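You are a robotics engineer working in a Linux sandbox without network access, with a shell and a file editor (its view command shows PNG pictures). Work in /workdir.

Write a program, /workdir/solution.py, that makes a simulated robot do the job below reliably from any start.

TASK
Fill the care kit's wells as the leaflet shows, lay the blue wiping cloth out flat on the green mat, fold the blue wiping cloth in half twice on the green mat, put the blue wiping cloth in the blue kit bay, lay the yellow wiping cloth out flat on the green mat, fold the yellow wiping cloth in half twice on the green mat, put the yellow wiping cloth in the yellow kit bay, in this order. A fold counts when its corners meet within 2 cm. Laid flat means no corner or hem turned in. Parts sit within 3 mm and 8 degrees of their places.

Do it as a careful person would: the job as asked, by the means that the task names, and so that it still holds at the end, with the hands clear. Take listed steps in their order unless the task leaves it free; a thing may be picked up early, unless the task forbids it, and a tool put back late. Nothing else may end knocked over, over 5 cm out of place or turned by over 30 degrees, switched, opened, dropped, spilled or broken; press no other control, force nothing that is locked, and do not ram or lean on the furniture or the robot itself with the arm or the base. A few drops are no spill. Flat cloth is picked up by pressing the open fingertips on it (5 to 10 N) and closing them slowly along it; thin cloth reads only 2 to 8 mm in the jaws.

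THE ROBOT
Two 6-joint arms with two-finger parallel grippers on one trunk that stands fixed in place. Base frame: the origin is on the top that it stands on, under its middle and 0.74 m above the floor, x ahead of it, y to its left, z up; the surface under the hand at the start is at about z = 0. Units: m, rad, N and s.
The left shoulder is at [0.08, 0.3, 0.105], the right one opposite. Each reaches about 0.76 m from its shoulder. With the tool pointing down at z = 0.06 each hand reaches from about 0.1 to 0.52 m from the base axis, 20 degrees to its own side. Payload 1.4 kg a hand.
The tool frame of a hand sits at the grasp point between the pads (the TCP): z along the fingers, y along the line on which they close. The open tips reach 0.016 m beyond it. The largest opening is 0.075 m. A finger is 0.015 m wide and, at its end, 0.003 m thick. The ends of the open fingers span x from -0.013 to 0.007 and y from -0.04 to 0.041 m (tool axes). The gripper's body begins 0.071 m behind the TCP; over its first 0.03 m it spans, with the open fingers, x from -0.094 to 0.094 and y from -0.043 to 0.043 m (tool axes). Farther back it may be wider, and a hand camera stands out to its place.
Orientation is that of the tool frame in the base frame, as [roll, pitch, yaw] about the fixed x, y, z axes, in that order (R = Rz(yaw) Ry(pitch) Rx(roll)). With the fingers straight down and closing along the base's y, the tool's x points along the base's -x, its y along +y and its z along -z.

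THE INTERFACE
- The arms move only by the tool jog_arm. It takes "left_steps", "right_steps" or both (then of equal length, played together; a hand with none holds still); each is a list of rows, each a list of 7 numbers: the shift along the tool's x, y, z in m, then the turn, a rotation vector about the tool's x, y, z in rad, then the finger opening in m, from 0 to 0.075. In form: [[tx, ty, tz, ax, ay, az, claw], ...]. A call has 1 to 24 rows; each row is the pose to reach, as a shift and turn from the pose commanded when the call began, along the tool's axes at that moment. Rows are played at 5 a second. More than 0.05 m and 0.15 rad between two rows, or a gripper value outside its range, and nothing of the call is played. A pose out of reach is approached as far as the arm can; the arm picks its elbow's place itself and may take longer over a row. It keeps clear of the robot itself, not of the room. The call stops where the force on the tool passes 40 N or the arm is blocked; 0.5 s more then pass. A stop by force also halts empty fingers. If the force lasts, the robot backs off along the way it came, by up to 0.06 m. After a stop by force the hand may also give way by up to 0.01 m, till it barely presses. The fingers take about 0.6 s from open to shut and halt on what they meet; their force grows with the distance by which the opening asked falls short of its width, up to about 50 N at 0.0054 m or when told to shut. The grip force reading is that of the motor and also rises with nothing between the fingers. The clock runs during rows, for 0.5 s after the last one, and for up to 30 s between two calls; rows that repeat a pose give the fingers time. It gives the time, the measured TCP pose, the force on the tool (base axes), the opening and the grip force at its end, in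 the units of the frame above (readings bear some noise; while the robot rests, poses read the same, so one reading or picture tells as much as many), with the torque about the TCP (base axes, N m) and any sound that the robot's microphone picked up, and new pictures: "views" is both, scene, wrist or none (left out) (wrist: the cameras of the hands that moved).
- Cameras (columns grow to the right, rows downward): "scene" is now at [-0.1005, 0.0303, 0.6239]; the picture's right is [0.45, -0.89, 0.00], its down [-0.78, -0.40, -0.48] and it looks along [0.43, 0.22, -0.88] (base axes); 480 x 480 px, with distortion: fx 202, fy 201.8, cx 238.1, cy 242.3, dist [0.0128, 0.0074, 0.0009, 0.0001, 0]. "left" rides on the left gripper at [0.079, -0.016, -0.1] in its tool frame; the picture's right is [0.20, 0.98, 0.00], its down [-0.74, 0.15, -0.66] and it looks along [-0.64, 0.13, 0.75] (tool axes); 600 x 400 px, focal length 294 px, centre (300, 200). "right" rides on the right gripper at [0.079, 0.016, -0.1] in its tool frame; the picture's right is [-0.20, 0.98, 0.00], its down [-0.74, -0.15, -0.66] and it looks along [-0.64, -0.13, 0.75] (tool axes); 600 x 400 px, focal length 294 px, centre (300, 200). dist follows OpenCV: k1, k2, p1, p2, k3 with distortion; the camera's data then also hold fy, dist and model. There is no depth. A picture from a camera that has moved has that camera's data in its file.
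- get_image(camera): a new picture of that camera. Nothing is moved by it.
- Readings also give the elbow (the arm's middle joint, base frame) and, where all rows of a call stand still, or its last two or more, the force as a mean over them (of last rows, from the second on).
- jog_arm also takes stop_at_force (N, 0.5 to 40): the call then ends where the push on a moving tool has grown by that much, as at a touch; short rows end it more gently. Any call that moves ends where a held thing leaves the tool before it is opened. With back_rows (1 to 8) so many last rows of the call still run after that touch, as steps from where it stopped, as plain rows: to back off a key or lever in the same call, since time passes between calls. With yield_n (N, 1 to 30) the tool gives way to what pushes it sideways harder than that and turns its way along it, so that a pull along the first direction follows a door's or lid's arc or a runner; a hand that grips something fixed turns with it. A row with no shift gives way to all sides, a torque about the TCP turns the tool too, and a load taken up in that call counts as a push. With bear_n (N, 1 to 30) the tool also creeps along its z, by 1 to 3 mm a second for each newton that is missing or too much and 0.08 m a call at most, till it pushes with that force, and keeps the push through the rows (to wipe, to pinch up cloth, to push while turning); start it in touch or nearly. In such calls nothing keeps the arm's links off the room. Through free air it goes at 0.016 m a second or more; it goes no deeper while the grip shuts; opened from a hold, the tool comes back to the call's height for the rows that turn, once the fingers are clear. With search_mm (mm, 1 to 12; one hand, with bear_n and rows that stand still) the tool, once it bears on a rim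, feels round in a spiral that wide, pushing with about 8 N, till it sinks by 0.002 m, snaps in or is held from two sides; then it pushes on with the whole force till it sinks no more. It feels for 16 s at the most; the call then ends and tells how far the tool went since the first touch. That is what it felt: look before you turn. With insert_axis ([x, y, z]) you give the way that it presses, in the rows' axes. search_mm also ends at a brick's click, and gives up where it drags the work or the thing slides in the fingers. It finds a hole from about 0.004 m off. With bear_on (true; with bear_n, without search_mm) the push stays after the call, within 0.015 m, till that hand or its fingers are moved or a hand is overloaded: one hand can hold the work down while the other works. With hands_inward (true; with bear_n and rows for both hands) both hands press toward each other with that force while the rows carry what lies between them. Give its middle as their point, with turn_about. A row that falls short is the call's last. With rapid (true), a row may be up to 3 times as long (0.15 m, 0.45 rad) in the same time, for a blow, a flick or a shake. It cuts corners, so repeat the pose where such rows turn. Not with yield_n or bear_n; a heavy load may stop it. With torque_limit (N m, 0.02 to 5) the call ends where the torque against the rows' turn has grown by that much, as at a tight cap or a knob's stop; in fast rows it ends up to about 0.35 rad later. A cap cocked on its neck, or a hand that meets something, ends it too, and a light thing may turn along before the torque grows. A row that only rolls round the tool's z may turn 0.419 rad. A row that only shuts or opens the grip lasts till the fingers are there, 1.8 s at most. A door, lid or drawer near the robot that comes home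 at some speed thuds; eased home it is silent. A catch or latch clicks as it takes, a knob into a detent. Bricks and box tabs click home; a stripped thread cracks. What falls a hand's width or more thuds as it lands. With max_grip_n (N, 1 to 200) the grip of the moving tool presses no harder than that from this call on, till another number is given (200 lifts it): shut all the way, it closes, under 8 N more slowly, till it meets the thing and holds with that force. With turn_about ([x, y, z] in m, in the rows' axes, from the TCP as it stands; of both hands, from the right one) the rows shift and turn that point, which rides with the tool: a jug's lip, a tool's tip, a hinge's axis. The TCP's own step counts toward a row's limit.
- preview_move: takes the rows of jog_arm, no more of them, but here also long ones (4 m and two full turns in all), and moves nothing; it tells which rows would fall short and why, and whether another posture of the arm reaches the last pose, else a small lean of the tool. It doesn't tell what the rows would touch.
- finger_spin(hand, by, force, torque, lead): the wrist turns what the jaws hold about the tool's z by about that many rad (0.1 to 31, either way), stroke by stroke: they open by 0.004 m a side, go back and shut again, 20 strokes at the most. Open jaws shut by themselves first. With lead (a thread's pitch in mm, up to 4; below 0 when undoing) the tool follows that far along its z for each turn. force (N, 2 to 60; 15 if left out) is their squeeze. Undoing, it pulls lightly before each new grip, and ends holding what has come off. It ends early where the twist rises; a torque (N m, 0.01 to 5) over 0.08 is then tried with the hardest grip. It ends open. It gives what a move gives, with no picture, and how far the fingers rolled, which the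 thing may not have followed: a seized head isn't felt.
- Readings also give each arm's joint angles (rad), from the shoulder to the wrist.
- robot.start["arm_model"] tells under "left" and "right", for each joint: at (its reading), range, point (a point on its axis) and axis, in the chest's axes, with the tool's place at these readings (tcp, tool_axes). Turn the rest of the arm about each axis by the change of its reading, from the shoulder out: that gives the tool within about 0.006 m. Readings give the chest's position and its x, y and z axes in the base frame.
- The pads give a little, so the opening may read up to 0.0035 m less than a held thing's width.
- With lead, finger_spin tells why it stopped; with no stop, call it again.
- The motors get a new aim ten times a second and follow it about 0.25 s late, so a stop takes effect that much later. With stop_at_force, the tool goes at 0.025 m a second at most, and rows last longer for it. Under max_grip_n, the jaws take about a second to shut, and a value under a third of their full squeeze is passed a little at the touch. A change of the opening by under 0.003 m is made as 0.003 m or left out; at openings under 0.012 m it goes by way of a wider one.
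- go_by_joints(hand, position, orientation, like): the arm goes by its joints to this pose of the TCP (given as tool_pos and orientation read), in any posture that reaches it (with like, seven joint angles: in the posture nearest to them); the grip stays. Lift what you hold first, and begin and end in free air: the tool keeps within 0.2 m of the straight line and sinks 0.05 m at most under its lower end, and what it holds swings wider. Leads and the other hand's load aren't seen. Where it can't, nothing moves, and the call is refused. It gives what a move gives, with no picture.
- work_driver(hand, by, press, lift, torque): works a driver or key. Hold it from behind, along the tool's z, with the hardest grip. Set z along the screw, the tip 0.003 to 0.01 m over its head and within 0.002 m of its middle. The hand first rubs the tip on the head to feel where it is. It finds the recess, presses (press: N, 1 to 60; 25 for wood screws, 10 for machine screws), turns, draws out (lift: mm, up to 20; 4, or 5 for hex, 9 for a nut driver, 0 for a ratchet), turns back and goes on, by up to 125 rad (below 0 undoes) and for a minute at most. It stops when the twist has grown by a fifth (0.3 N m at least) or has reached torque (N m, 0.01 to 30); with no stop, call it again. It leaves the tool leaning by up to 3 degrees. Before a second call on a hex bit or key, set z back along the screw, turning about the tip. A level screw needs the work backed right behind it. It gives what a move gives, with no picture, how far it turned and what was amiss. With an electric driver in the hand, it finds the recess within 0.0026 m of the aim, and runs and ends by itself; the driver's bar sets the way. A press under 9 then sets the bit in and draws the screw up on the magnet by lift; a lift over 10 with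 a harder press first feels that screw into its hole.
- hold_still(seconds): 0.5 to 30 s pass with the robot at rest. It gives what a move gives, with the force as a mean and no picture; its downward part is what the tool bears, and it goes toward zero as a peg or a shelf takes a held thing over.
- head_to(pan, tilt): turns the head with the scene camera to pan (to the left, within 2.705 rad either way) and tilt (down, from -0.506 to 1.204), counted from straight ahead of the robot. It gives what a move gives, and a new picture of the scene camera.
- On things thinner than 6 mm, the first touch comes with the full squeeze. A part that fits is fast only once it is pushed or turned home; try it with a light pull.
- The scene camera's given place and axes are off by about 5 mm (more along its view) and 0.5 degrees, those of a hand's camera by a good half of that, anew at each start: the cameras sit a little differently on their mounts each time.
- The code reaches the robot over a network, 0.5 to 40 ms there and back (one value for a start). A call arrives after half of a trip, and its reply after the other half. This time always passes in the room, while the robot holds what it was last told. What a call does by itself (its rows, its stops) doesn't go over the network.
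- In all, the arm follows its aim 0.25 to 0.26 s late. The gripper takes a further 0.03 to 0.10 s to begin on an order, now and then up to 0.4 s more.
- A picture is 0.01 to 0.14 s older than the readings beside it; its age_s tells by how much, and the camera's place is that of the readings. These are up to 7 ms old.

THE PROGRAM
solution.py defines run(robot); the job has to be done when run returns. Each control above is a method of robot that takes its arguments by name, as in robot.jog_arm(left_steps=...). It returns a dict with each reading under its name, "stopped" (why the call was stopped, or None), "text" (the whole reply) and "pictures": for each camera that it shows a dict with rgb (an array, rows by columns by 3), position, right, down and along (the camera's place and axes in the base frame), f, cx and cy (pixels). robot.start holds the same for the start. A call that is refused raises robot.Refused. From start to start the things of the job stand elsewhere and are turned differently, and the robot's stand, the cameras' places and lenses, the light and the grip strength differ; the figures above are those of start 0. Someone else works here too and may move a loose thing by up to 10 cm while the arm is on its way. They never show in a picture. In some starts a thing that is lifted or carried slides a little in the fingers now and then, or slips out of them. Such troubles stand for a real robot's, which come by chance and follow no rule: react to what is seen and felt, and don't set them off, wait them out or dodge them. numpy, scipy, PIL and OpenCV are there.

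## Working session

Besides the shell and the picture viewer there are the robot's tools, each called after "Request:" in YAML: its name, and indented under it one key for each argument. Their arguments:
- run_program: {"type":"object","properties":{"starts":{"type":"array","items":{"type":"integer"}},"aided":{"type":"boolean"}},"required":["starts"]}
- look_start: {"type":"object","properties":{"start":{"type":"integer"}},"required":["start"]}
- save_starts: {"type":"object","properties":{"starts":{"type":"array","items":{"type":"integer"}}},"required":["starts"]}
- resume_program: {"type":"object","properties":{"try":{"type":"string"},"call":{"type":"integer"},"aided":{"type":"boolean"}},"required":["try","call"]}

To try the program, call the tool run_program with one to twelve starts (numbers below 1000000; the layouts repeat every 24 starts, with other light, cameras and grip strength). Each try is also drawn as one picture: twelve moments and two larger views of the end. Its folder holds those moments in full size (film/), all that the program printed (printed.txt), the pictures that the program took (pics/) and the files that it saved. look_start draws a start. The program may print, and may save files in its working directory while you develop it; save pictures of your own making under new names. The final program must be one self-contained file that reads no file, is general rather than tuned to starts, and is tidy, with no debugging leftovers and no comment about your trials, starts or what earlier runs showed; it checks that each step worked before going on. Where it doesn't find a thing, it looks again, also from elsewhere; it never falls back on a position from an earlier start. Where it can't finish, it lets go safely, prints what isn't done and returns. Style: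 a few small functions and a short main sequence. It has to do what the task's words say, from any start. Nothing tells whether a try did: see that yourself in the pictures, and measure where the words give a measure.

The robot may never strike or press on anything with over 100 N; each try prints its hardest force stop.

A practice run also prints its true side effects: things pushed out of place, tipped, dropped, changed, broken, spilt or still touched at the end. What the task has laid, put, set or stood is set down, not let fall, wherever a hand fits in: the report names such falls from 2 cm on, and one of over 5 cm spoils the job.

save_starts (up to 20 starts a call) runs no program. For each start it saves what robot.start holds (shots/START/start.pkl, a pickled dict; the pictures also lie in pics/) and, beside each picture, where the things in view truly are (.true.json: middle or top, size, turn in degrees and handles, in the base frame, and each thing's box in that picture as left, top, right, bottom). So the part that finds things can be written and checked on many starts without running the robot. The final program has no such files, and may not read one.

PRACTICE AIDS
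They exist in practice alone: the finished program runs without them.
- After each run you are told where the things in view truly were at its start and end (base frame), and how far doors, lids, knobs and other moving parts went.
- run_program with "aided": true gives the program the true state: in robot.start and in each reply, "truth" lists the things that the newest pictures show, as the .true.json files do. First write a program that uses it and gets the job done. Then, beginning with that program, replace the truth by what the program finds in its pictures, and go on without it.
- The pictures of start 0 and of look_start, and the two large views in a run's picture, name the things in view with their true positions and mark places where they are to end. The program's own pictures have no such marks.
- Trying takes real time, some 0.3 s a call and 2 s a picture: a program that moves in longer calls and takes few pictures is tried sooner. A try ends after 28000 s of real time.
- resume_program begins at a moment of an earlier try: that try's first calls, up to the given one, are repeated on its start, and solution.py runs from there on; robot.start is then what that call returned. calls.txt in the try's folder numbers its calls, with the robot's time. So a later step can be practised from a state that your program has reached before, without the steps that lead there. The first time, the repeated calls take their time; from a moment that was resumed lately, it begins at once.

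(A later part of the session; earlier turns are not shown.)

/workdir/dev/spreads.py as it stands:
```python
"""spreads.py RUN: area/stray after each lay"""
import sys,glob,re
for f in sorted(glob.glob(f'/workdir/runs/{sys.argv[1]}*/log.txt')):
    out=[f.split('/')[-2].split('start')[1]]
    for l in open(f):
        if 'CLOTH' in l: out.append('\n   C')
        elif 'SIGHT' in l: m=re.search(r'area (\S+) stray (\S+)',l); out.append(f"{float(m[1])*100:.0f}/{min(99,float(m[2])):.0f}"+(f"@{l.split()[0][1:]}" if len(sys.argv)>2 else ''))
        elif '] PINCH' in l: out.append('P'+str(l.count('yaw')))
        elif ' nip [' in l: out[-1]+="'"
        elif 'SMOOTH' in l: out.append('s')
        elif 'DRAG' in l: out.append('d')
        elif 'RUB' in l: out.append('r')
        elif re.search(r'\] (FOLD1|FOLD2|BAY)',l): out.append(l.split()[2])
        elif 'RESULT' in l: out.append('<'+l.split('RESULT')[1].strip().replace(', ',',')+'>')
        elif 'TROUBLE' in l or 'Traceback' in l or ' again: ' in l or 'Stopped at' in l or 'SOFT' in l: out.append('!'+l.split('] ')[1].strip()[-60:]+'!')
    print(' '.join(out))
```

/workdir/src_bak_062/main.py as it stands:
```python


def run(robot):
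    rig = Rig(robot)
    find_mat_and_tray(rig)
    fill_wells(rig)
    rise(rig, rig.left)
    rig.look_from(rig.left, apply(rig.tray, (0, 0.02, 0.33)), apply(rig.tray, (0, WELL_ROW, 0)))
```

```bash
cd /workdir; python3 dev/spreads.py 071 | head -80; tail -40 runs/071_start63/log.txt
```

```text
55 !ing the hand brush again: it is no longer where it was seen.! 
   C 23/51 P2'' 43/23 d 42/28 P2' 95/12 s s s s 95/10 s 95/10 P2'' 94/10 P2''' !Laying the cloth out again: the left hand holds no cloth.! 93/15 s s s s 95/11 s s 94/13 P2''' 96/23 s s s 96/13 s s s s 95/13 P2' 94/15 s s s 96/11 s s s 96/15 P2' 97/18 s 96/19 s 96/18 P2' 102/12 P2'' 98/14 P2'' 98/19 s s s s 98/16 s s s 98/18 P2'' 94/33 P2'' 95/22 P2' 99/19 s s s 100/18 s s s 99/12 P2' 97/19 s s s s 96/15 s s s 96/15 P2'' 98/19 s s s s 98/14 s s s 97/15 P2' 94/20 s s s 95/11 s 95/12 P2' 97/23 s s s !1651 > smooth_out:1452 > _limit:1862 SystemError('time cap')!
56 
   C 23/27 P2' 43/16 d 40/33 P2''' !Laying the cloth out again: the left hand holds no cloth.! 39/29 P2' 44/42 P2' 48/23 d 48/22 P2' 83/22 P2'' 77/16 P2' 98/17 s s s s 99/12 s s 98/10 P1' FOLD1 P2' 51/8 <half [8,12] [8,19]> s d s d 50/8 <half [6,14] [6,19]> FOLD2 P1' 26/6 <quarter 11 23> s s s 26/5 <quarter 9 18> BAY P1' <bay 6 15> 
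   C 29/33 P2' 45/16 d 43/11 P2' 80/16 P2' 98/10 s 98/14 P2' 99/7 P1' FOLD1 P2'' 48/9 <half [11,16] [19,20]> s s d 49/8 <half [9,11] [13,14]> FOLD2 P1' 26/10 <quarter 16 30> s s s s !Laying the cloth out again: its corners would not meet.! 27/12 P2'' 76/62 P2' 63/18 P2' 68/17 P2' 73/11 P2' 98/12 s s 98/7 P1' FOLD1 P2' 49/6 <half [5,8] [8,10]> s s d 49/4 <half [8,8] [8,9]> FOLD2 P1' 25/4 <quarter 17 18> s s s s 26/4 <quarter 18 18> BAY P1' <bay 14 14>
57 
   C 23/22 P2' 42/20 d 43/20 P2''' 88/38 P2'' 99/7 P2' 95/12 s 96/12 P2' 100/8 s 99/9 s 99/9 P2' 100/12 s s s 101/6 P1' FOLD1 P2' 51/8 <half [2,11] [3,11]> s s 50/9 <half [2,7] [3,7]> FOLD2 P1' 27/10 <quarter 6 8> s s 27/9 <quarter 7 7> BAY P1' <bay 3 6> 
   C 29/32 P2'' 56/34 P2' 96/16 s 96/16 P2' 99/10 s 99/6 P1' FOLD1 P2' 50/8 <half [3,22] [15,26]> s d s d 49/7 <half [5,15] [5,20]> FOLD2 P1' 26/4 <quarter 7 16> s s 26/5 <quarter 8 10> BAY P1' <bay 4 15>
58 
   C 23/26 P2' 42/15 d 43/15 P2''' !Laying the cloth out again: the left hand holds no cloth.! 43/15 P2''' 46/21 d 46/23 P2' 94/20 s s 94/13 s s s 95/14 P2'' 100/11 s 100/8 P1' FOLD1 P2' 49/18 <half [2,28] [3,33]> s d s d 50/10 <half [3,17] [4,21]> FOLD2 P1' 26/8 <quarter 19 23> s s s 26/7 <quarter 21 21> BAY P1' <bay 25 25> 
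   C 29/35 P2'' 53/99 d 51/64 P2' 91/33 P2' 89/22 P2' 99/8 s 99/7 P1' FOLD1 P2' 51/7 <half [8,13] [8,17]> s d s d 51/8 <half [3,18] [3,19]> FOLD2 P1' 26/7 <quarter 13 14> s s s 26/7 <quarter 12 13> BAY P1' <bay 5 13>
59 
   C 23/22 P2' 46/19 d 47/16 P2' 57/38 P2' 44/42 d 43/30 P2' 85/23 P2'' 100/10 s s 100/8 P1' FOLD1 P2' 51/14 <half [13,21] [17,25]> s d s d 50/14 <half [10,11] [12,16]> FOLD2 P1' 26/5 <quarter 14 19> s s 27/4 <quarter 13 14> BAY P1' <bay 13 13> 
   C 29/35 P2' 52/49 d 48/32 P2''' 81/18 P2' 93/12 P2'' 97/16 s s s 99/10 s s 99/10 P1' FOLD1 P2' 50/8 <half [17,17] [20,24]> s d s d 50/6 <half [4,17] [8,18]> FOLD2 P1' 26/6 <quarter 32 32> s s s 26/8 <quarter 14 19> BAY P1' <bay 13 20>
60 
   C 23/25 P2'' 70/23 P2' 88/8 P2'' 101/7 P1' FOLD1 P2'' 51/12 <half [3,5] [5,7]> s d s 52/6 <half [2,9] [5,9]> FOLD2 P1' 25/7 <quarter 21 22> s s s s !Laying the cloth out again: its corners would not meet.! 26/8 P2'' 35/26 P2'' !Laying the cloth out again: the robot cut a move short.! 22/27 P1' 44/28 P2' 66/22 P2' !Laying the cloth out again: the robot cut a move short.! 67/29 P2' 67/20 P2' 100/6 P1' FOLD1 P2' 50/7 <half [8,15] [16,18]> s d s 50/6 <half [7,13] [8,13]> FOLD2 P1' 26/8 <quarter 12 14> s s s s 26/7 <quarter 13 13> BAY P1' <bay 10 10> 
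   C 29/37 P2'' 48/24 d 43/36 P2''' 95/11 P2' 99/9 s 100/5 P1' FOLD1 P2' 47/7 <half [7,14] [8,15]> s s d 48/10 <half [7,13] [7,13]> FOLD2 P1' 25/5 <quarter 20 33> s s s !ying the cloth out again: the second fold has a pleat in it.! 25/4 P2' !arm was blocked; the commanded pose is now the measured one.! 30/25 P1' 23/32 P2''' 35/61 P2' 70/28 P2' 91/27 P2' 93/18 P2' !1672 > stow_cloth:1650 > _limit:1862 SystemError('time cap')!
61 
   C 23/22 P2' 40/29 d 41/30 P2'' 88/13 P2'' 97/12 s s s 97/12 s s 98/10 P2' 99/17 s 99/8 P1' FOLD1 P2' 51/9 <half [9,28] [9,28]> s d s d 51/9 <half [4,24] [4,24]> FOLD2 P1' 26/6 <quarter 23 25> s s s s !Laying the cloth out again: its corners would not meet.! 27/12 P2''' 75/96 P2' 92/12 P2' 101/11 s s 101/11 s 100/10 P1' FOLD1 P2''' !g left the tool; the commanded pose is now the measured one.! 46/22 P2' 57/21 P2'' 89/19 P2' 99/9 s 99/5 P1' FOLD1 P2' !Laying the cloth out again: the left hand holds no cloth.! 36/29 P1' 35/24 P2' 63/33 P2' 97/32 s s 99/5 P1' FOLD1 P2' 50/9 <half [3,19] [9,22]> s d s 50/8 <half [4,7] [7,11]> FOLD2 P1' 26/11 <quarter 16 16> s s s s !Laying the cloth out again: its corners would not meet.! 26/10 P2' 32/18 P2''' !Laying the cloth out again: the left hand holds no cloth.! 42/83 P2' 71/9 P2' 97/10 s s s 97/9 P1' FOLD1 P2' 48/10 <half [8,10] [10,14]> s d s !11 > sight_folded:1479 > _limit:1862 SystemError('time cap')!
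62 
   C 23/54 P2' 44/15 d 44/16 P2' 72/53 P2'' 89/17 P2' 90/13 P2'' 98/15 s s s 98/13 s s s 98/14 P2' 98/17 s s s 99/11 s 99/10 P1' FOLD1 P2' 51/14 <half [10,13] [10,15]> s d s 50/11 <half [6,9] [9,11]> FOLD2 P1' 26/8 <quarter 11 17> s s 26/5 <quarter 14 14> BAY P1' <bay 13 13> 
   C 29/36 P2'' 47/46 P2''' 94/26 P2'' 99/11 s s s 98/9 P1' FOLD1 P2' 49/9 <half [4,13] [14,14]> s d s d 47/9 <half [4,20] [6,20]> FOLD2 P1' 26/14 <quarter 20 20> s s s s !Laying the cloth out again: its corners would not meet.! 26/12 P2'' 40/22 P2' 94/17 P2' 101/10 s s 101/7 P1' FOLD1 P2' 50/6 <half [3,6] [7,14]> s d s 50/5 <half [4,13] [5,14]> FOLD2 P1' 27/12 <quarter 13 18> s s s 26/12 <quarter 13 16> BAY P1' <bay 12 17>
63 
   C 24/27 P2' 42/33 d 43/18 P2'' 86/39 P2' 101/14 s 101/15 s 101/9 P1' FOLD1 P2' 49/8 <half [4,10] [4,11]> s s d 50/7 <half [3,11] [3,12]> FOLD2 P1' 31/13 !aying the cloth out again: the fold has not come out square.! 31/12 P2'''' 33/87 P2'' 48/99 d 43/46 P1' 43/31 P2' 70/24 P2' 99/12 s s s 100/11 s 100/10 P1' FOLD1 P2'' 49/16 <half [18,22] [20,24]> s d s d 49/9 <half [4,4] [4,19]> FOLD2 P1' 27/14 <quarter 16 16> s s s s !Laying the cloth out again: its corners would not meet.! 27/12 P2''' 20/27 P2''' 26/16 P2'' 41/99 P1'' 40/26 P2' 67/17 P2' !Laying the cloth out again: the robot cut a move short.! 67/21 P2' 95/26 s s 97/13 s s 97/14 P2''' 99/16 s s 99/12 P1' FOLD1 P2'' 50/20 <half [19,25] [20,34]> s d s d d 49/14 <half [3,34] [3,38]> FOLD2 P1' 26/20 <quarter 29 42> s s !r_svd_nonconvergence:172 LinAlgError('SVD did not converge')!
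64 
   C 23/27 P2' 42/18 P2' 44/31 P2'' 80/40 P2'' 99/16 s s 98/10 P1' FOLD1 P2' 48/10 <half [9,32] [11,33]> s d d s 50/5 <half [7,10] [8,14]> FOLD2 P1' 26/13 <quarter 16 20> s s s s !Laying the cloth out again: its corners would not meet.! 27/8 P2'' 27/20 P1' 43/40 P2'' 61/24 P2' 63/10 P2' 62/13 P2' 73/23 P2'' 96/19 P2'' 95/18 s s s s 97/11 P1' FOLD1 P2'' 48/12 <half [14,25] [14,34]> s s d 49/13 <half [13,17] [13,23]> FOLD2 P1' 27/3 <quarter 20 26> s s s 26/4 <quarter 13 19> BAY P1' <bay 19 20> 
   C 28/36 P2' 36/77 P2'''' 83/34 P2'' 98/14 s 98/11 s s 98/10 P2' 100/6 P1' FOLD1 P2' 49/10 <half [15,16] [18,26]> s d s d 49/10 <half [6,16] [17,18]> FOLD2 P1' 25/6 <quarter 10 21> s s 25/5 <quarter 13 14> BAY P1' <bay 11 14>
65 
   C 23/25 P2' 49/44 d 49/24 P2''' 62/38 P2''' !Laying the cloth out again: the right hand holds no cloth.! 59/28 P2' 94/13 P2' 100/22 s s 100/8 P1' FOLD1 P2' 52/8 <half [4,5] [4,20]> s d s 51/8 <half [7,17] [7,17]> FOLD2 P1' 27/6 <quarter 18 26> s s 27/6 <quarter 16 21> BAY P1'' <bay 22 24> 
   C 29/37 P2' 57/34 d 53/34 P2' 96/6 P2' 95/21 s s s 95/15 s s s 94/16 P2' 92/21 P2' 95/20 s s s 95/14 s s s 95/14 P2' 98/13 s s s 98/11 s s s 98/12 P2'' 89/30 P2' 93/17 P2'' 95/17 P2' 91/30 P2'' 96/18 s 95/9 s s 96/7 P2'' 97/14 s s 98/5 P1' FOLD1 P2' 50/6 <half [2,4] [4,20]> s d s d 49/5 <half [2,13] [2,21]> FOLD2 P1' 25/16 <quarter 33 35> s s s 26/15 <quarter 16 23> BAY P1' <bay 12 23>
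66 
   C 24/27 P2' 38/52 P2' 99/22 s s s 101/10 P1' FOLD1 P2' 50/11 <half [9,13] [11,13]> s d s d 50/9 <half [7,14] [7,14]> FOLD2 P1' 26/14 <quarter 14 15> s s 27/13 <quarter 13 13> BAY P1' <bay 12 12> 
   C 28/33 P2'' 50/31 d 47/38 P2' 98/6 P1' FOLD1 P2' 48/8 <half [5,23] [14,25]> s d s d 48/9 <half [7,18] [11,19]> FOLD2 P1' 26/8 <quarter 29 29> s s s s !Laying the cloth out again: its corners would not meet.! 28/19 P2''' !d a move: row 6 steps farther than a row can; nothing moved.! 45/30 P2' 59/52 P2'' 97/9 P1' FOLD1 P2' 49/8 <half [6,8] [6,15]> s d s d 49/9 <half [9,19] [9,19]> FOLD2 P1' 26/20 <quarter 11 14> s s 26/20 <quarter 12 14> BAY P1' <bay 5 16>
[1199 1835s]   SMOOTH [468, 106] () {}
[1201 1836s]    truth [[468, 91, 12], [465, 109, 7], [513, 343, 20], [505, 378, 3]] sides [19, 240, 40, 290] open 0.48 top 0.025 
[1201 1836s]    HEM [-1, 0] [3, 13]
[1201 1836s]    HEM [0, 1] [0, 0]
[1209 1847s]   DRAG [442, 120] [10, 2]
[1211 1850s]    truth [[468, 91, 12], [476, 114, 8], [513, 343, 20], [505, 378, 3]] sides [24, 233, 40, 290] open 0.48 top 0.025 
[1211 1850s]    HEM [-1, 0] [3, 3]
[1211 1850s]    HEM [0, 1] [0, 22]
[1219 1861s]   DRAG [455, 140] [-3, -19]
[1221 1864s]    truth [[469, 90, 10], [467, 91, 10], [515, 345, 18], [505, 378, 3]] sides [3, 259, 38, 291] open 0.48 top 0.026 
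[1221 1864s]    HEM [-1, 0] [3, 3]
[1221 1864s]    HEM [0, 1] [-1, -1]
[1229 1870s] SIGHT v 181 area 0.49 stray 13.9 [[326, 117], [474, 89], [518, 380], [378, 398]] [151, 295, 140, 286]
[1229 1870s]   truth [[469, 90, 10], [466, 91, 10], [515, 345, 18], [505, 378, 3]] sides [3, 259, 38, 291] open 0.48 top 0.026 
[1229 1870s] half [[469, 90, 10], [466, 91, 10], [515, 345, 18], [505, 378, 3]] sides [3, 259, 38, 291] open 0.48 top 0.026 
[1229 1870s] RESULT half [3, 34] [3, 38]
[1229 1870s]   LOWERS [504, 377] [473, 93]
[1229 1870s] FOLD2
[1229 1870s] PINCH [('left', [451, 375], 'yaw', -6, 'tilt', 2, 0.0)]
[1236 1880s]   ONE [452, 389] inner off [1, 0, 0] z out/in [[1.2, 2.8], [1.5, 2.6], [2.6, 2.8]] w 0.0029
[1237 1881s]   nip [('left', 0.0029)]
[1237 1881s]   widths [0.0029]
[1238 1886s]   release at [[422, 126, 18]] aim [[423, 123, 16]] [0.0026]
[1245 1894s] SIGHT v 183 area 0.26 stray 20.4 [[326, 95], [489, 89], [502, 241], [344, 237]] [164, 153, 158, 143]
[1245 1894s]   truth [[471, 90, 6], [466, 90, 7], [492, 99, 7], [468, 117, 37]] sides [5, 27, 42, 41] open 0.26 top 0.037 
[1245 1894s] quarter [[471, 90, 6], [466, 90, 7], [492, 99, 7], [468, 117, 37]] sides [5, 27, 42, 41] open 0.26 top 0.037 
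[1245 1894s] RESULT quarter 29 42
[1254 1907s]   ONE [436, 91] inner off [2, 3, 3, 4, 3] z out/in [[6.4, 4.3], [5.9, 4.1], [6.0, 4.2], [5.8, 4.5], [5.3, 7.5]] w 0.0455
[1255 1908s]   SMOOTH [436, 91] () {}
[1257 1911s]    truth [[471, 90, 3], [466, 90, 4], [492, 96, 3], [475, 103, 25]] sides [5, 26, 28, 26] open 0.26 top 0.033 
[1257 1911s]    HEM [-1, 0] [-3, 10]
[1257 1911s]    HEM [0, 1] [0, 4]
[1266 1922s]   ONE [480, 93] inner off [1, 2, 2, 4, 2] z out/in [[6.6, 4.4], [5.7, 3.8], [6.1, 4.4], [5.7, 4.1], [5.0, 7.3]] w 0.0458
[1267 1924s]   SMOOTH [480, 93] () {}
[1269 1926s]    truth [[472, 90, 4], [467, 89, 4], [493, 95, 3], [476, 101, 24]] sides [5, 27, 27, 23] open 0.26 top 0.033 
[1269 1926s]    HEM [-1, 0] [-3, 11]
[1269 1926s]    HEM [0, 1] [0, 5]
[1269 1926s]   SLIDE [494, 114] [-1.  0.  0.] 13
[1275 1937s] Traceback run:1736 > run:1672 > stow_cloth:1653 > fold_twice:1614 > close_corners:1527 > slide_out:1314 > scrape_one_finger:1250 > scrape:1232 > play:463 > rows:240 > turn_of:66 > scipy.spatial.transform._rotation.Rotation.from_matrix:1159 > svd:1862 > _raise_linalgerror_svd_nonconvergence:172 LinAlgError('SVD did not converge')
[1275 1937s] END real 5368 cpu 64 pics 186
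```

```bash
cd /workdir; wc src/*.py; cat src/main.py; cat dev/x_batch.py; cat dev/limit
```

```text
  664  4376 34127 src/cloth.py
  574  3524 30100 src/core.py
   21    83   794 src/main.py
  420  2985 22912 src/parts.py
 1679 10968 87933 total


# ---------------------------------------------------------------- the job

def run(robot):
    rig = Rig(robot)
    steps = [(f"putting the {part.name} in its well", fill_well, part) for part in PARTS]
    steps += [(f"laying out, folding and stowing the {name} cloth", stow_cloth, colour)
              for name, colour in (("blue", BLUE), ("yellow", YELLOW))]
    try:
        find_mat_and_tray(rig)
        while steps:
            _, step, thing = steps[0]
            step(rig, thing)
            del steps[0]
    except Trouble as trouble:
        print(f"Stopped at {steps[0][0]}: {trouble}.")
        print("Not done:", "; ".join(name for name, _, _ in steps))
        set_down(rig)
    with contextlib.suppress(Trouble):
        rig.swing({arm: rest_pose(arm) for arm in rig.arms})
_before('slide_out', lambda rig, p, i, b: print('  SLIDE', _mm(p[:2]), i.round(1), round(b * 1000)))
_before('even_up', lambda rig, c, box, i, lower, **k: print('  LOWER', i, _mm(lower[:2])))
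_before('fold_along', lambda rig, box, left, right: print('  LOWERS', _mm(left[:2]), _mm(right[:2])))
_before('lay_by_one', lambda *a: print('  LAYONE'))
_before('check_near_corners', lambda *a: print('  NEARCHECK'))
_after(None, 'room_for_both', lambda o, *a: o or print('  NOROOM'))
90
```

```bash
cd /workdir; sed -n 1,330p src/cloth.py
```

```text
# ---------------------------------------------------------------- seeing the cloths

SIDE, CELL = 0.295, 0.002
TABLE = np.stack(np.meshgrid(np.arange(-0.1, 0.7, CELL), np.arange(-0.5, 0.8, CELL), [0.004]), -1)[:, :, 0]
Corner = namedtuple("Corner", "index point inward merit")


def rest_pose(arm):
    swing = 0.55 * np.sign(arm.base[1])
    return hand_pose(arm.base + 0.3 * ahead(swing) + 0.2 * UP, swing, 0.4)


def overlook(rig, centre):
    """The table's colours as a hand sees them from above, with open and with shut jaws so that they hide less."""
    arm, other = rig.arms if centre[1] > 0 else rig.arms[::-1]
    swings = np.sign(arm.axes[0, 2]) * heading(centre - arm.base) + np.linspace(-0.6, 0.6, 13)
    postures = np.array(list(itertools.product(swings, np.linspace(-0.6, 0.45, 8), np.linspace(0.7, 1.7, 6), [1.45],
                                               np.linspace(1.0, 2.15, 6), [-1.9, -1.5, -1.1, 1.1, 1.5, 1.9])))
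    cameras = arm.true_pose(postures) @ arm.mount
    local = apply(np.linalg.inv(cameras), centre + 0.26 * ahead(np.pi / 4 + np.arange(4) * np.pi / 2))
    crowding = (np.abs(local[..., :2] / local[..., 2:].clip(0.01) + [0, 0.14]) / [1.0, 0.53]).max((1, 2))
    cost = (3 * crowding.clip(0.97) + norm(cameras[:, :3, 3] - centre - 0.38 * UP)
            + 0.02 * np.abs(postures - arm.goal).max(1))
    rig.swing({arm: arm.true_pose(postures[cost.argmin()]), other: rest_pose(other)}, {arm: 0})
    shut = rig.snap(arm)
    rig.set_grip(arm, [OPEN])
    view = rig.look(arm)
    covered = [ndimage.binary_dilation(each.labels == HIDDEN, iterations=4) for each in (view, shut)]
    view.labels = np.select([~covered[0], ~covered[1]], [view.labels, shut.labels], HIDDEN)
    return view.label_at(view.project(TABLE))


def cloth_outline(rig, labels, colour):
    """The outline of the largest patch of that colour outside the tray, counter-clockwise and evenly spaced."""
    mask = (labels == colour) & (floor_height(rig, TABLE) <= MAT_TOP)
    mask = ndimage.binary_opening(ndimage.binary_closing(mask, iterations=2), np.ones((2, 2)))
    contours = cv2.findContours(mask.astype(np.uint8), cv2.RETR_EXTERNAL, cv2.CHAIN_APPROX_NONE)[0]
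    contour = max(contours, key=cv2.contourArea, default=None)
    if contour is None or cv2.contourArea(contour) * CELL ** 2 < 0.06 * SIDE ** 2:
        return None
    points = ndimage.gaussian_filter1d(TABLE[contour[::-1, 0, 1], contour[::-1, 0, 0]], 1, axis=0, mode="wrap")
    run = np.cumsum(norm(points - np.roll(points, 1, 0)))
    return np.transpose([np.interp(np.arange(0, run[-1], CELL), run, values, period=run[-1]) for values in points.T])


def area_of(outline):
    return cv2.contourArea(outline[:, :2].astype(np.float32))


def middle_of(outline):
    return (outline.min(0) + outline.max(0)) / 2


def likely_places(rig, colour, guess):
    """Where to seek the cloth: at `guess`, then where the head sees it, then all over the table."""
    if guess is not None:
        yield guess
    rig.swing({arm: rest_pose(arm) for arm in rig.arms})
    view = rig.look()
    if (rough := cloth_outline(rig, view.label_at(view.project(TABLE)), colour)) is not None:
        yield middle_of(rough)
    yield from apply(rig.mat, [(0, 0, 0), (0, -0.3, 0), (-0.17, -0.3, 0), (0, -0.55, 0)])


def sight_cloth(rig, colour, guess=None):
    """The cloth's outline from above; what one view hides of it is taken from the next."""
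    for centre in likely_places(rig, colour, guess):
        labels = HIDDEN
        for aside in ((0, 0, 0), (-0.05, 0.04, 0), (0.05, -0.04, 0), (0.04, 0.06, 0)):
            labels = np.where(labels == HIDDEN, overlook(rig, centre + aside), labels)
            if (outline := cloth_outline(rig, labels, colour)) is None:
                break
            if norm(middle_of(outline) - centre) > 0.13:
                labels = HIDDEN
            elif KDTree(TABLE[labels == HIDDEN]).query(outline)[0].min() > 0.006:
                break
            centre = middle_of(outline)
        if outline is not None:
            return outline
    raise Trouble("it is not to be seen")


def corners_of(outline):
    """The outline's sharp points; they lie on the hem. Their merit is highest where they look like true corners."""
    def wedge(count):
        before, after = (unit(np.roll(outline, way * count, 0) - np.roll(outline, way * 2, 0)) for way in (1, -1))
        return (heading(before) - heading(after)) % (2 * np.pi), unit(before + after)

    (near, _), (angle, inward), (far, _) = wedge(6), wedge(12), wedge(24)
    sharpness = near + angle
    peaks = (sharpness == ndimage.minimum_filter1d(sharpness, 17, mode="wrap")) & (angle < 2.5)
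    merit = 1 - (np.abs(near - 1.65) + np.abs(angle - 1.6) + 0.5 * np.abs(far - 1.57).clip(max=0.6)) / 1.5
    return [Corner(index, outline[index], inward[index], merit[index]) for index in np.flatnonzero(peaks)]


def rectangle_of(outline):
    """The corners of the four-sided shape whose sides follow the outline, and how far the outline strays from it."""
    box = np.c_[cv2.boxPoints(cv2.minAreaRect(outline[:, :2].astype(np.float32))), outline[:4, 2]]
    for _ in range(2):
        sides = np.linspace(box, np.roll(box, -1, 0), 60, axis=1)
        side, spot = np.divmod(norm(outline[:, None] - sides.reshape(-1, 3)).argmin(1), 60)
        groups = [outline[(side == index) & (spot > 3) & (spot < 56), :2] for index in range(4)]
        if min(map(len, groups)) < 10:
            return box, np.inf
        lines = np.array([cv2.fitLine(group.astype(np.float32), cv2.DIST_L1, 0, 1e-4, 1e-3).ravel() for group in groups])
        lines = np.cross(np.c_[lines[:, :2], np.zeros(4)], np.c_[lines[:, 2:], np.ones(4)])
        crossings = np.cross(np.roll(lines, 1, 0), lines)
        box[:, :2] = crossings[:, :2] / crossings[:, 2:]
    apart = norm(outline[:, None] - np.linspace(box, np.roll(box, -1, 0), 100).reshape(-1, 3))
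    return box, max(apart.min(0).max(), apart.min(1).max())


def flaws_of(outline, box):
    """Where a corner or a hem falls short of the rectangle `box`, as (point, inward direction, shortfall)."""
    rim = np.linspace(box, np.roll(box, -1, 0), 50, endpoint=False, axis=1).reshape(-1, 3)
    inward = unit(np.cross(UP, np.roll(rim, -4, 0) - np.roll(rim, 4, 0)))
    short = ((outline[KDTree(outline).query(rim)[1]] - rim) * inward).sum(1)
    worst = (short == ndimage.maximum_filter1d(short, 17, mode="wrap")) & (short > 0.0065)
    return list(zip(rim[worst], inward[worst], short[worst]))


def hem_depths(view, colour, point, along, inward):
    """How far inside this point the cloth begins, and how far its top layer does, whose hem casts a thin shadow."""
    depths, runs = np.arange(-0.03, 0.045, 0.0005), np.arange(0, 0.036, 0.001)[:, None, None]
    slants = np.linspace(-0.3, 0.3, 21)[:, None, None, None]
    pixels = view.project(point + runs * along + (depths[:, None] + slants * runs) * inward)
    cloth = view.label_at(pixels) == colour
    rises = ndimage.correlate1d(view.light_at(pixels), [0.3, 0, 0, 0, -1, 0, 0, 0, 1, 0, 0, 0, -0.3])
    strength = np.percentile(rises * ndimage.minimum_filter1d(cloth, 17), 30, axis=1).max(0)
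    rim = depths[(cloth[10, :15].mean(0) > 0.5).argmax()]
    return rim, depths[strength.argmax()] if strength.max() > 0.025 else rim


# ---------------------------------------------------------------- handling the cloths

CORNER_DEPTH, PINCH_GAP, PINCH_FORCE, CANT, SPRING_BACK = 0.026, 0.007, 7, 0.7, 0.005
# A cloth is laid out a little askew on the mat, which brings its far right corner nearer to the right arm.
LAID_OUT = level(0.005, -0.006, -0.1)
# The hands are this far apart when they hold a hem taut, which they first do at this place (x, y, z, cant).
HEM_SPAN, ALOFT = 0.252, (0.08, -0.045, 0.33, 0)
SQUARE = SIDE / 2 * np.array([(-1, 1, 0), (-1, -1, 0), (1, -1, 0), (1, 1, 0)])
# The first fold's top layer unrolls beyond the hands, and runs ahead of the lower one in the second fold.
TOP_LEAD = np.array([(-0.006, -0.002, 0), (-0.001, -0.004, 0)])
# A folded cloth that is drawn by its corner turns about a point this far behind the fingers.
DRAWBAR = 0.1
# Drawing it also pulls its top layer back from both hems by about this much.
LOST_ON_THE_WAY = 0.004
# How far from its corners the half-folded cloth's edge is taken for the second fold.
FLAP_FROM_CORNER = 0.053
Pinch = namedtuple("Pinch", "pose point inward depth step cost")


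def pinches_at(rig, arm, point, inward, depth=CORNER_DEPTH, step=0.0):
    """The ways, one for each side that the camera can be on, to pinch the cloth's edge at this point.

    The inner fingertip is `depth` inside the edge, and `step` higher than the outer one."""
    tip = point + inward * (depth - PINCH_GAP) / 2
    tip[2] = floor_height(rig, tip)
    turns, tilts = np.radians(np.mgrid[-40:41:5, -20:35:3].reshape(2, -1))
    stowed = {part: well_pose(rig, part) for part in PARTS}
    width = depth + 3 * PINCH_GAP
    swept = TIP + np.mgrid[-0.008:0.009:0.008, -width / 2:width / 2:0.003, 0:1].reshape(3, -1).T
    ways = []
    for side in (-1, 1):
        poses = hand_pose(tip, heading(inward) + side * np.pi / 2 + turns, tilts, side * step / (depth + PINCH_GAP))
        points = apply(poses, np.vstack([hand_points(width), swept]))
        fits = np.minimum(arm.room(poses), arm.room(raised(poses, 0.02))) > 0.06
        fits &= (points[..., 2] - floor_height(rig, points)).min(1) > -0.008
        fits &= clearance(poses, hand_points(OPEN), stowed) > 0.01
        cost = np.where(fits, 2 * turns ** 2 + 0.7 * tilts ** 2, np.inf)
        if fits.any():
            pose = poses[cost.argmin()]
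            ways.append(Pinch(pose, point, ahead(heading(inward) + turns[cost.argmin()]), depth, step, cost.min()))
    return ways


def best_pinch(rig, arm, point, inward, facing=(0, 0, 0), **shape):
    """The handiest pinch at this point, with the camera `facing` that way if it can."""
    ways = pinches_at(rig, arm, point, inward, **shape)
    if not ways:
        raise Trouble(f"the {arm.side} hand has no room to pinch it at {point.round(2)}")
    return min(ways, key=lambda way: way.cost + 9 * way.pose[:3, 0] @ facing)


def arms_apart(rig, ways):
    """The least distance between the two hands and forearms on these ways; an arm that has none stays where it is."""
    clouds = []
    for arm in rig.arms:
        poses = arm.leaned(np.array(ways.get(arm, [arm.aim])))
        links = arm.chain(arm.solve(poses))
        knots = [*(apply(links[joint], arm.points[joint]) for joint in (2, 3)), apply(poses, (-0.044, 0, -0.09))]
        bones = np.linspace(knots[:-1], knots[1:], 8)[..., None, :] + 0.04 * np.vstack([np.eye(3), -np.eye(3)])
        clouds.append(np.hstack([apply(poses, hand_points(OPEN)[::5]), *np.concatenate(bones)]))
    return norm(clouds[0][:, :, None] - clouds[1][:, None]).min()


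def glide(rig, ways, **options):
    """Like `move`, with the fingers leaning wherever the reach demands it."""
    rig.move({arm: arm.leaned(np.array(poses), 0.055) for arm, poses in ways.items()}, room=0.03, **options)


def come_down(rig, poses, widths):
    rig.swing({arm: arm.leaned(raised(pose, 0.08)) for arm, pose in poses.items()}, widths)
    if rig.right in poses:
        rig.look(rig.right)
    glide(rig, {arm: [raised(pose, 0.012)] for arm, pose in poses.items()}, speed=0.12)
    glide(rig, {arm: [pose] for arm, pose in poses.items()}, speed=0.04)


def ease_off(rig, arms, height):
    """Lifts pressing fingertips straight up from where friction has kept them, so that nothing is dragged."""
    def path(arm):
        shifts = (tip_of(arm.pose) - tip_of(arm.aim)) * [1, 1, 0] + np.outer(np.linspace(0, height, 4), UP)
        return np.vstack([arm.command, arm.solve(arm.leaned(frame(shifts) @ arm.aim))])

    for _ in range(2):
        with contextlib.suppress(Trouble):
            return rig.follow({arm: path(arm) for arm in arms}, 0.1)


def holds_cloth(arm, least=0.0003):
    return arm.grip == 0 and arm.width > least


def check_held(arms):
    for arm in arms:
        if not holds_cloth(arm):
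            raise Trouble(f"the {arm.side} hand holds no cloth")


def scrape(rig, paths, widths, force):
    """Takes the pressing jaws through these widths while the arms go through these joint paths."""
    grips = dict.fromkeys(paths, widths)
    for _ in range(3):
        try:
            return rig.play(paths, grips, trimmed=True)
        except Trouble:  # The robot stops if the rising cloth touches the pads and leaves them again.
            grips = {arm: widths.clip(max=arm.width) for arm in paths}
            with contextlib.suppress(Trouble):
                rig.press(paths, force)


def scrape_one_finger(rig, way, widths, steps, force):
    """Presses the left hand's inner finger down and keeps it in place, while the outer one comes or goes.

    At each of the jaws' `widths`, the inner fingertip is higher than the outer one by one of the `steps`."""
    arm, middle, span, lead = rig.left, tip_of(way.pose), way.depth + PINCH_GAP, 0
    tips = middle + np.outer(span - widths, way.inward / 2) + np.outer(np.abs(steps), UP / 2)
    cants = np.outer(steps / widths.clip(0.016) - way.step / span, np.cross(way.inward, UP))
    poses = frame(tips, cants) @ frame(-middle) @ way.pose
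    come_down(rig, {arm: poses[0]}, {arm: widths[0]})
    rig.press([arm], force)
    for stage in np.array_split(np.arange(1, len(widths)), (len(widths) - 1) // 3):
        scrape(rig, {arm: arm.solve(poses[stage]) + lead}, widths[stage], force)
        pose = poses[stage[-1]]
        lead += 0.7 * (arm.solve(raised(pose, (tip_of(arm.pose) - tip_of(pose))[2])) - arm.q)


def nip(rig, pinches):
    """Presses the open fingertips down astride the edge, shuts them slowly and lifts them a little."""
    span = max(way.depth for way in pinches.values()) + PINCH_GAP
    widths = np.r_[np.arange(span, 0.0119, -0.004), 0, 0]
    if any(way.step for way in pinches.values()):
        way = pinches[rig.left]
        scrape_one_finger(rig, way, widths, way.step, PINCH_FORCE * (0.3 * way.inward - UP))
    else:
        come_down(rig, {arm: way.pose for arm, way in pinches.items()}, dict.fromkeys(pinches, span))
        rig.press(pinches, -PINCH_FORCE * UP)
        scrape(rig, {arm: [arm.goal] * len(widths) for arm in pinches}, widths, -PINCH_FORCE * UP)
    ease_off(rig, pinches, 0.012)


def pinch(rig, pinches):
    """Takes the cloth's edge. A hand that comes up empty tries again, turned aside and a little deeper."""
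    nip(rig, pinches)
    for (arm, way), (turn, deeper) in itertools.product(pinches.items(), ((-0.55, 0.004), (0.55, 0.006))):
        if not holds_cloth(arm, 0.001):
            release(rig, [arm])
            inward = ahead(heading(way.inward) + turn)
            ways = pinches_at(rig, arm, way.point + 0.012 * (way.inward - inward), inward, way.depth + deeper, way.step)
            free = (each for each in ways if each.pose[:, 0] @ way.pose[:, 0] > 0
                    and arms_apart(rig, {arm: [each.pose, raised(each.pose, 0.08)]}) > 0.035)
            nip(rig, {arm: next(free, way._replace(depth=way.depth + 2 * deeper))})
    check_held(pinches)


def release(rig, arms):
    """Opens the jaws and draws them off the cloth along the fingers."""
    glide(rig, {arm: [arm.aim] for arm in arms}, grips=dict.fromkeys(arms, 0.014), rest=1)
    glide(rig, {arm: [arm.aim @ frame(-0.014 * UP)] for arm in arms}, speed=0.06)
    glide(rig, {arm: [arm.aim @ frame(-0.03 * UP), raised(arm.aim @ frame(-0.04 * UP), 0.04)] for arm in arms},
          grips=dict.fromkeys(arms, 0.04), speed=0.1)


def smooth(rig, point, inward, start=0.04):
    """Pins the cloth with one finger, while the other one brushes out from `start` inside its edge and pats that down."""
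    widths, steps = np.r_[np.linspace(0.012, start + 0.006, 13), [start + 0.006] * 3], np.r_[[-0.002] * 13, 0, 0.002, 0.002]
    way = best_pinch(rig, rig.left, point, inward, depth=start + 0.012)
    scrape_one_finger(rig, way, widths, steps, -4 * UP)
    ease_off(rig, [rig.left], 0.06)


def drag(rig, point, shift):
    """Slides the top layer along under the shut fingertips."""
    arm = rig.left
    pose = arm.leaned(hand_pose(np.r_[point[:2], MAT_TOP], heading(point - arm.base), 0), 0.1)
    come_down(rig, {arm: pose}, {arm: 0})
    rig.press([arm], -3 * UP)
    goal = tip_of(arm.pose) + shift + SPRING_BACK * unit(shift)
    for _ in range(3):
        glide(rig, {arm: [frame((goal - tip_of(arm.pose)) * [1, 1, 0]) @ arm.aim]}, speed=0.03, trimmed=True)
    ease_off(rig, [arm], 0.06)


def slide_out(rig, point, inward, behind):
    """Pins the lower layers at this point of their edge, while the other finger brings up the top one, which lies `behind`."""
    way = best_pinch(rig, rig.left, point + (behind + 0.009) * inward, -inward, depth=behind + 0.005)
    scrape_one_finger(rig, way, np.linspace(way.depth + PINCH_GAP, 0.012, 7), -0.002, -4 * UP)
    ease_off(rig, [rig.left], 0.06)


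def yaw_of(arm, pose):
    """Where the hand's camera faces, counted on past a half turn as far as the wrist is wound."""
    swing = heading(tip_of(pose) - arm.base)
    return swing + wrap(heading(pose[:, 1]) - np.pi / 2 - swing)


def yaws_abreast(rig, left, right):
```

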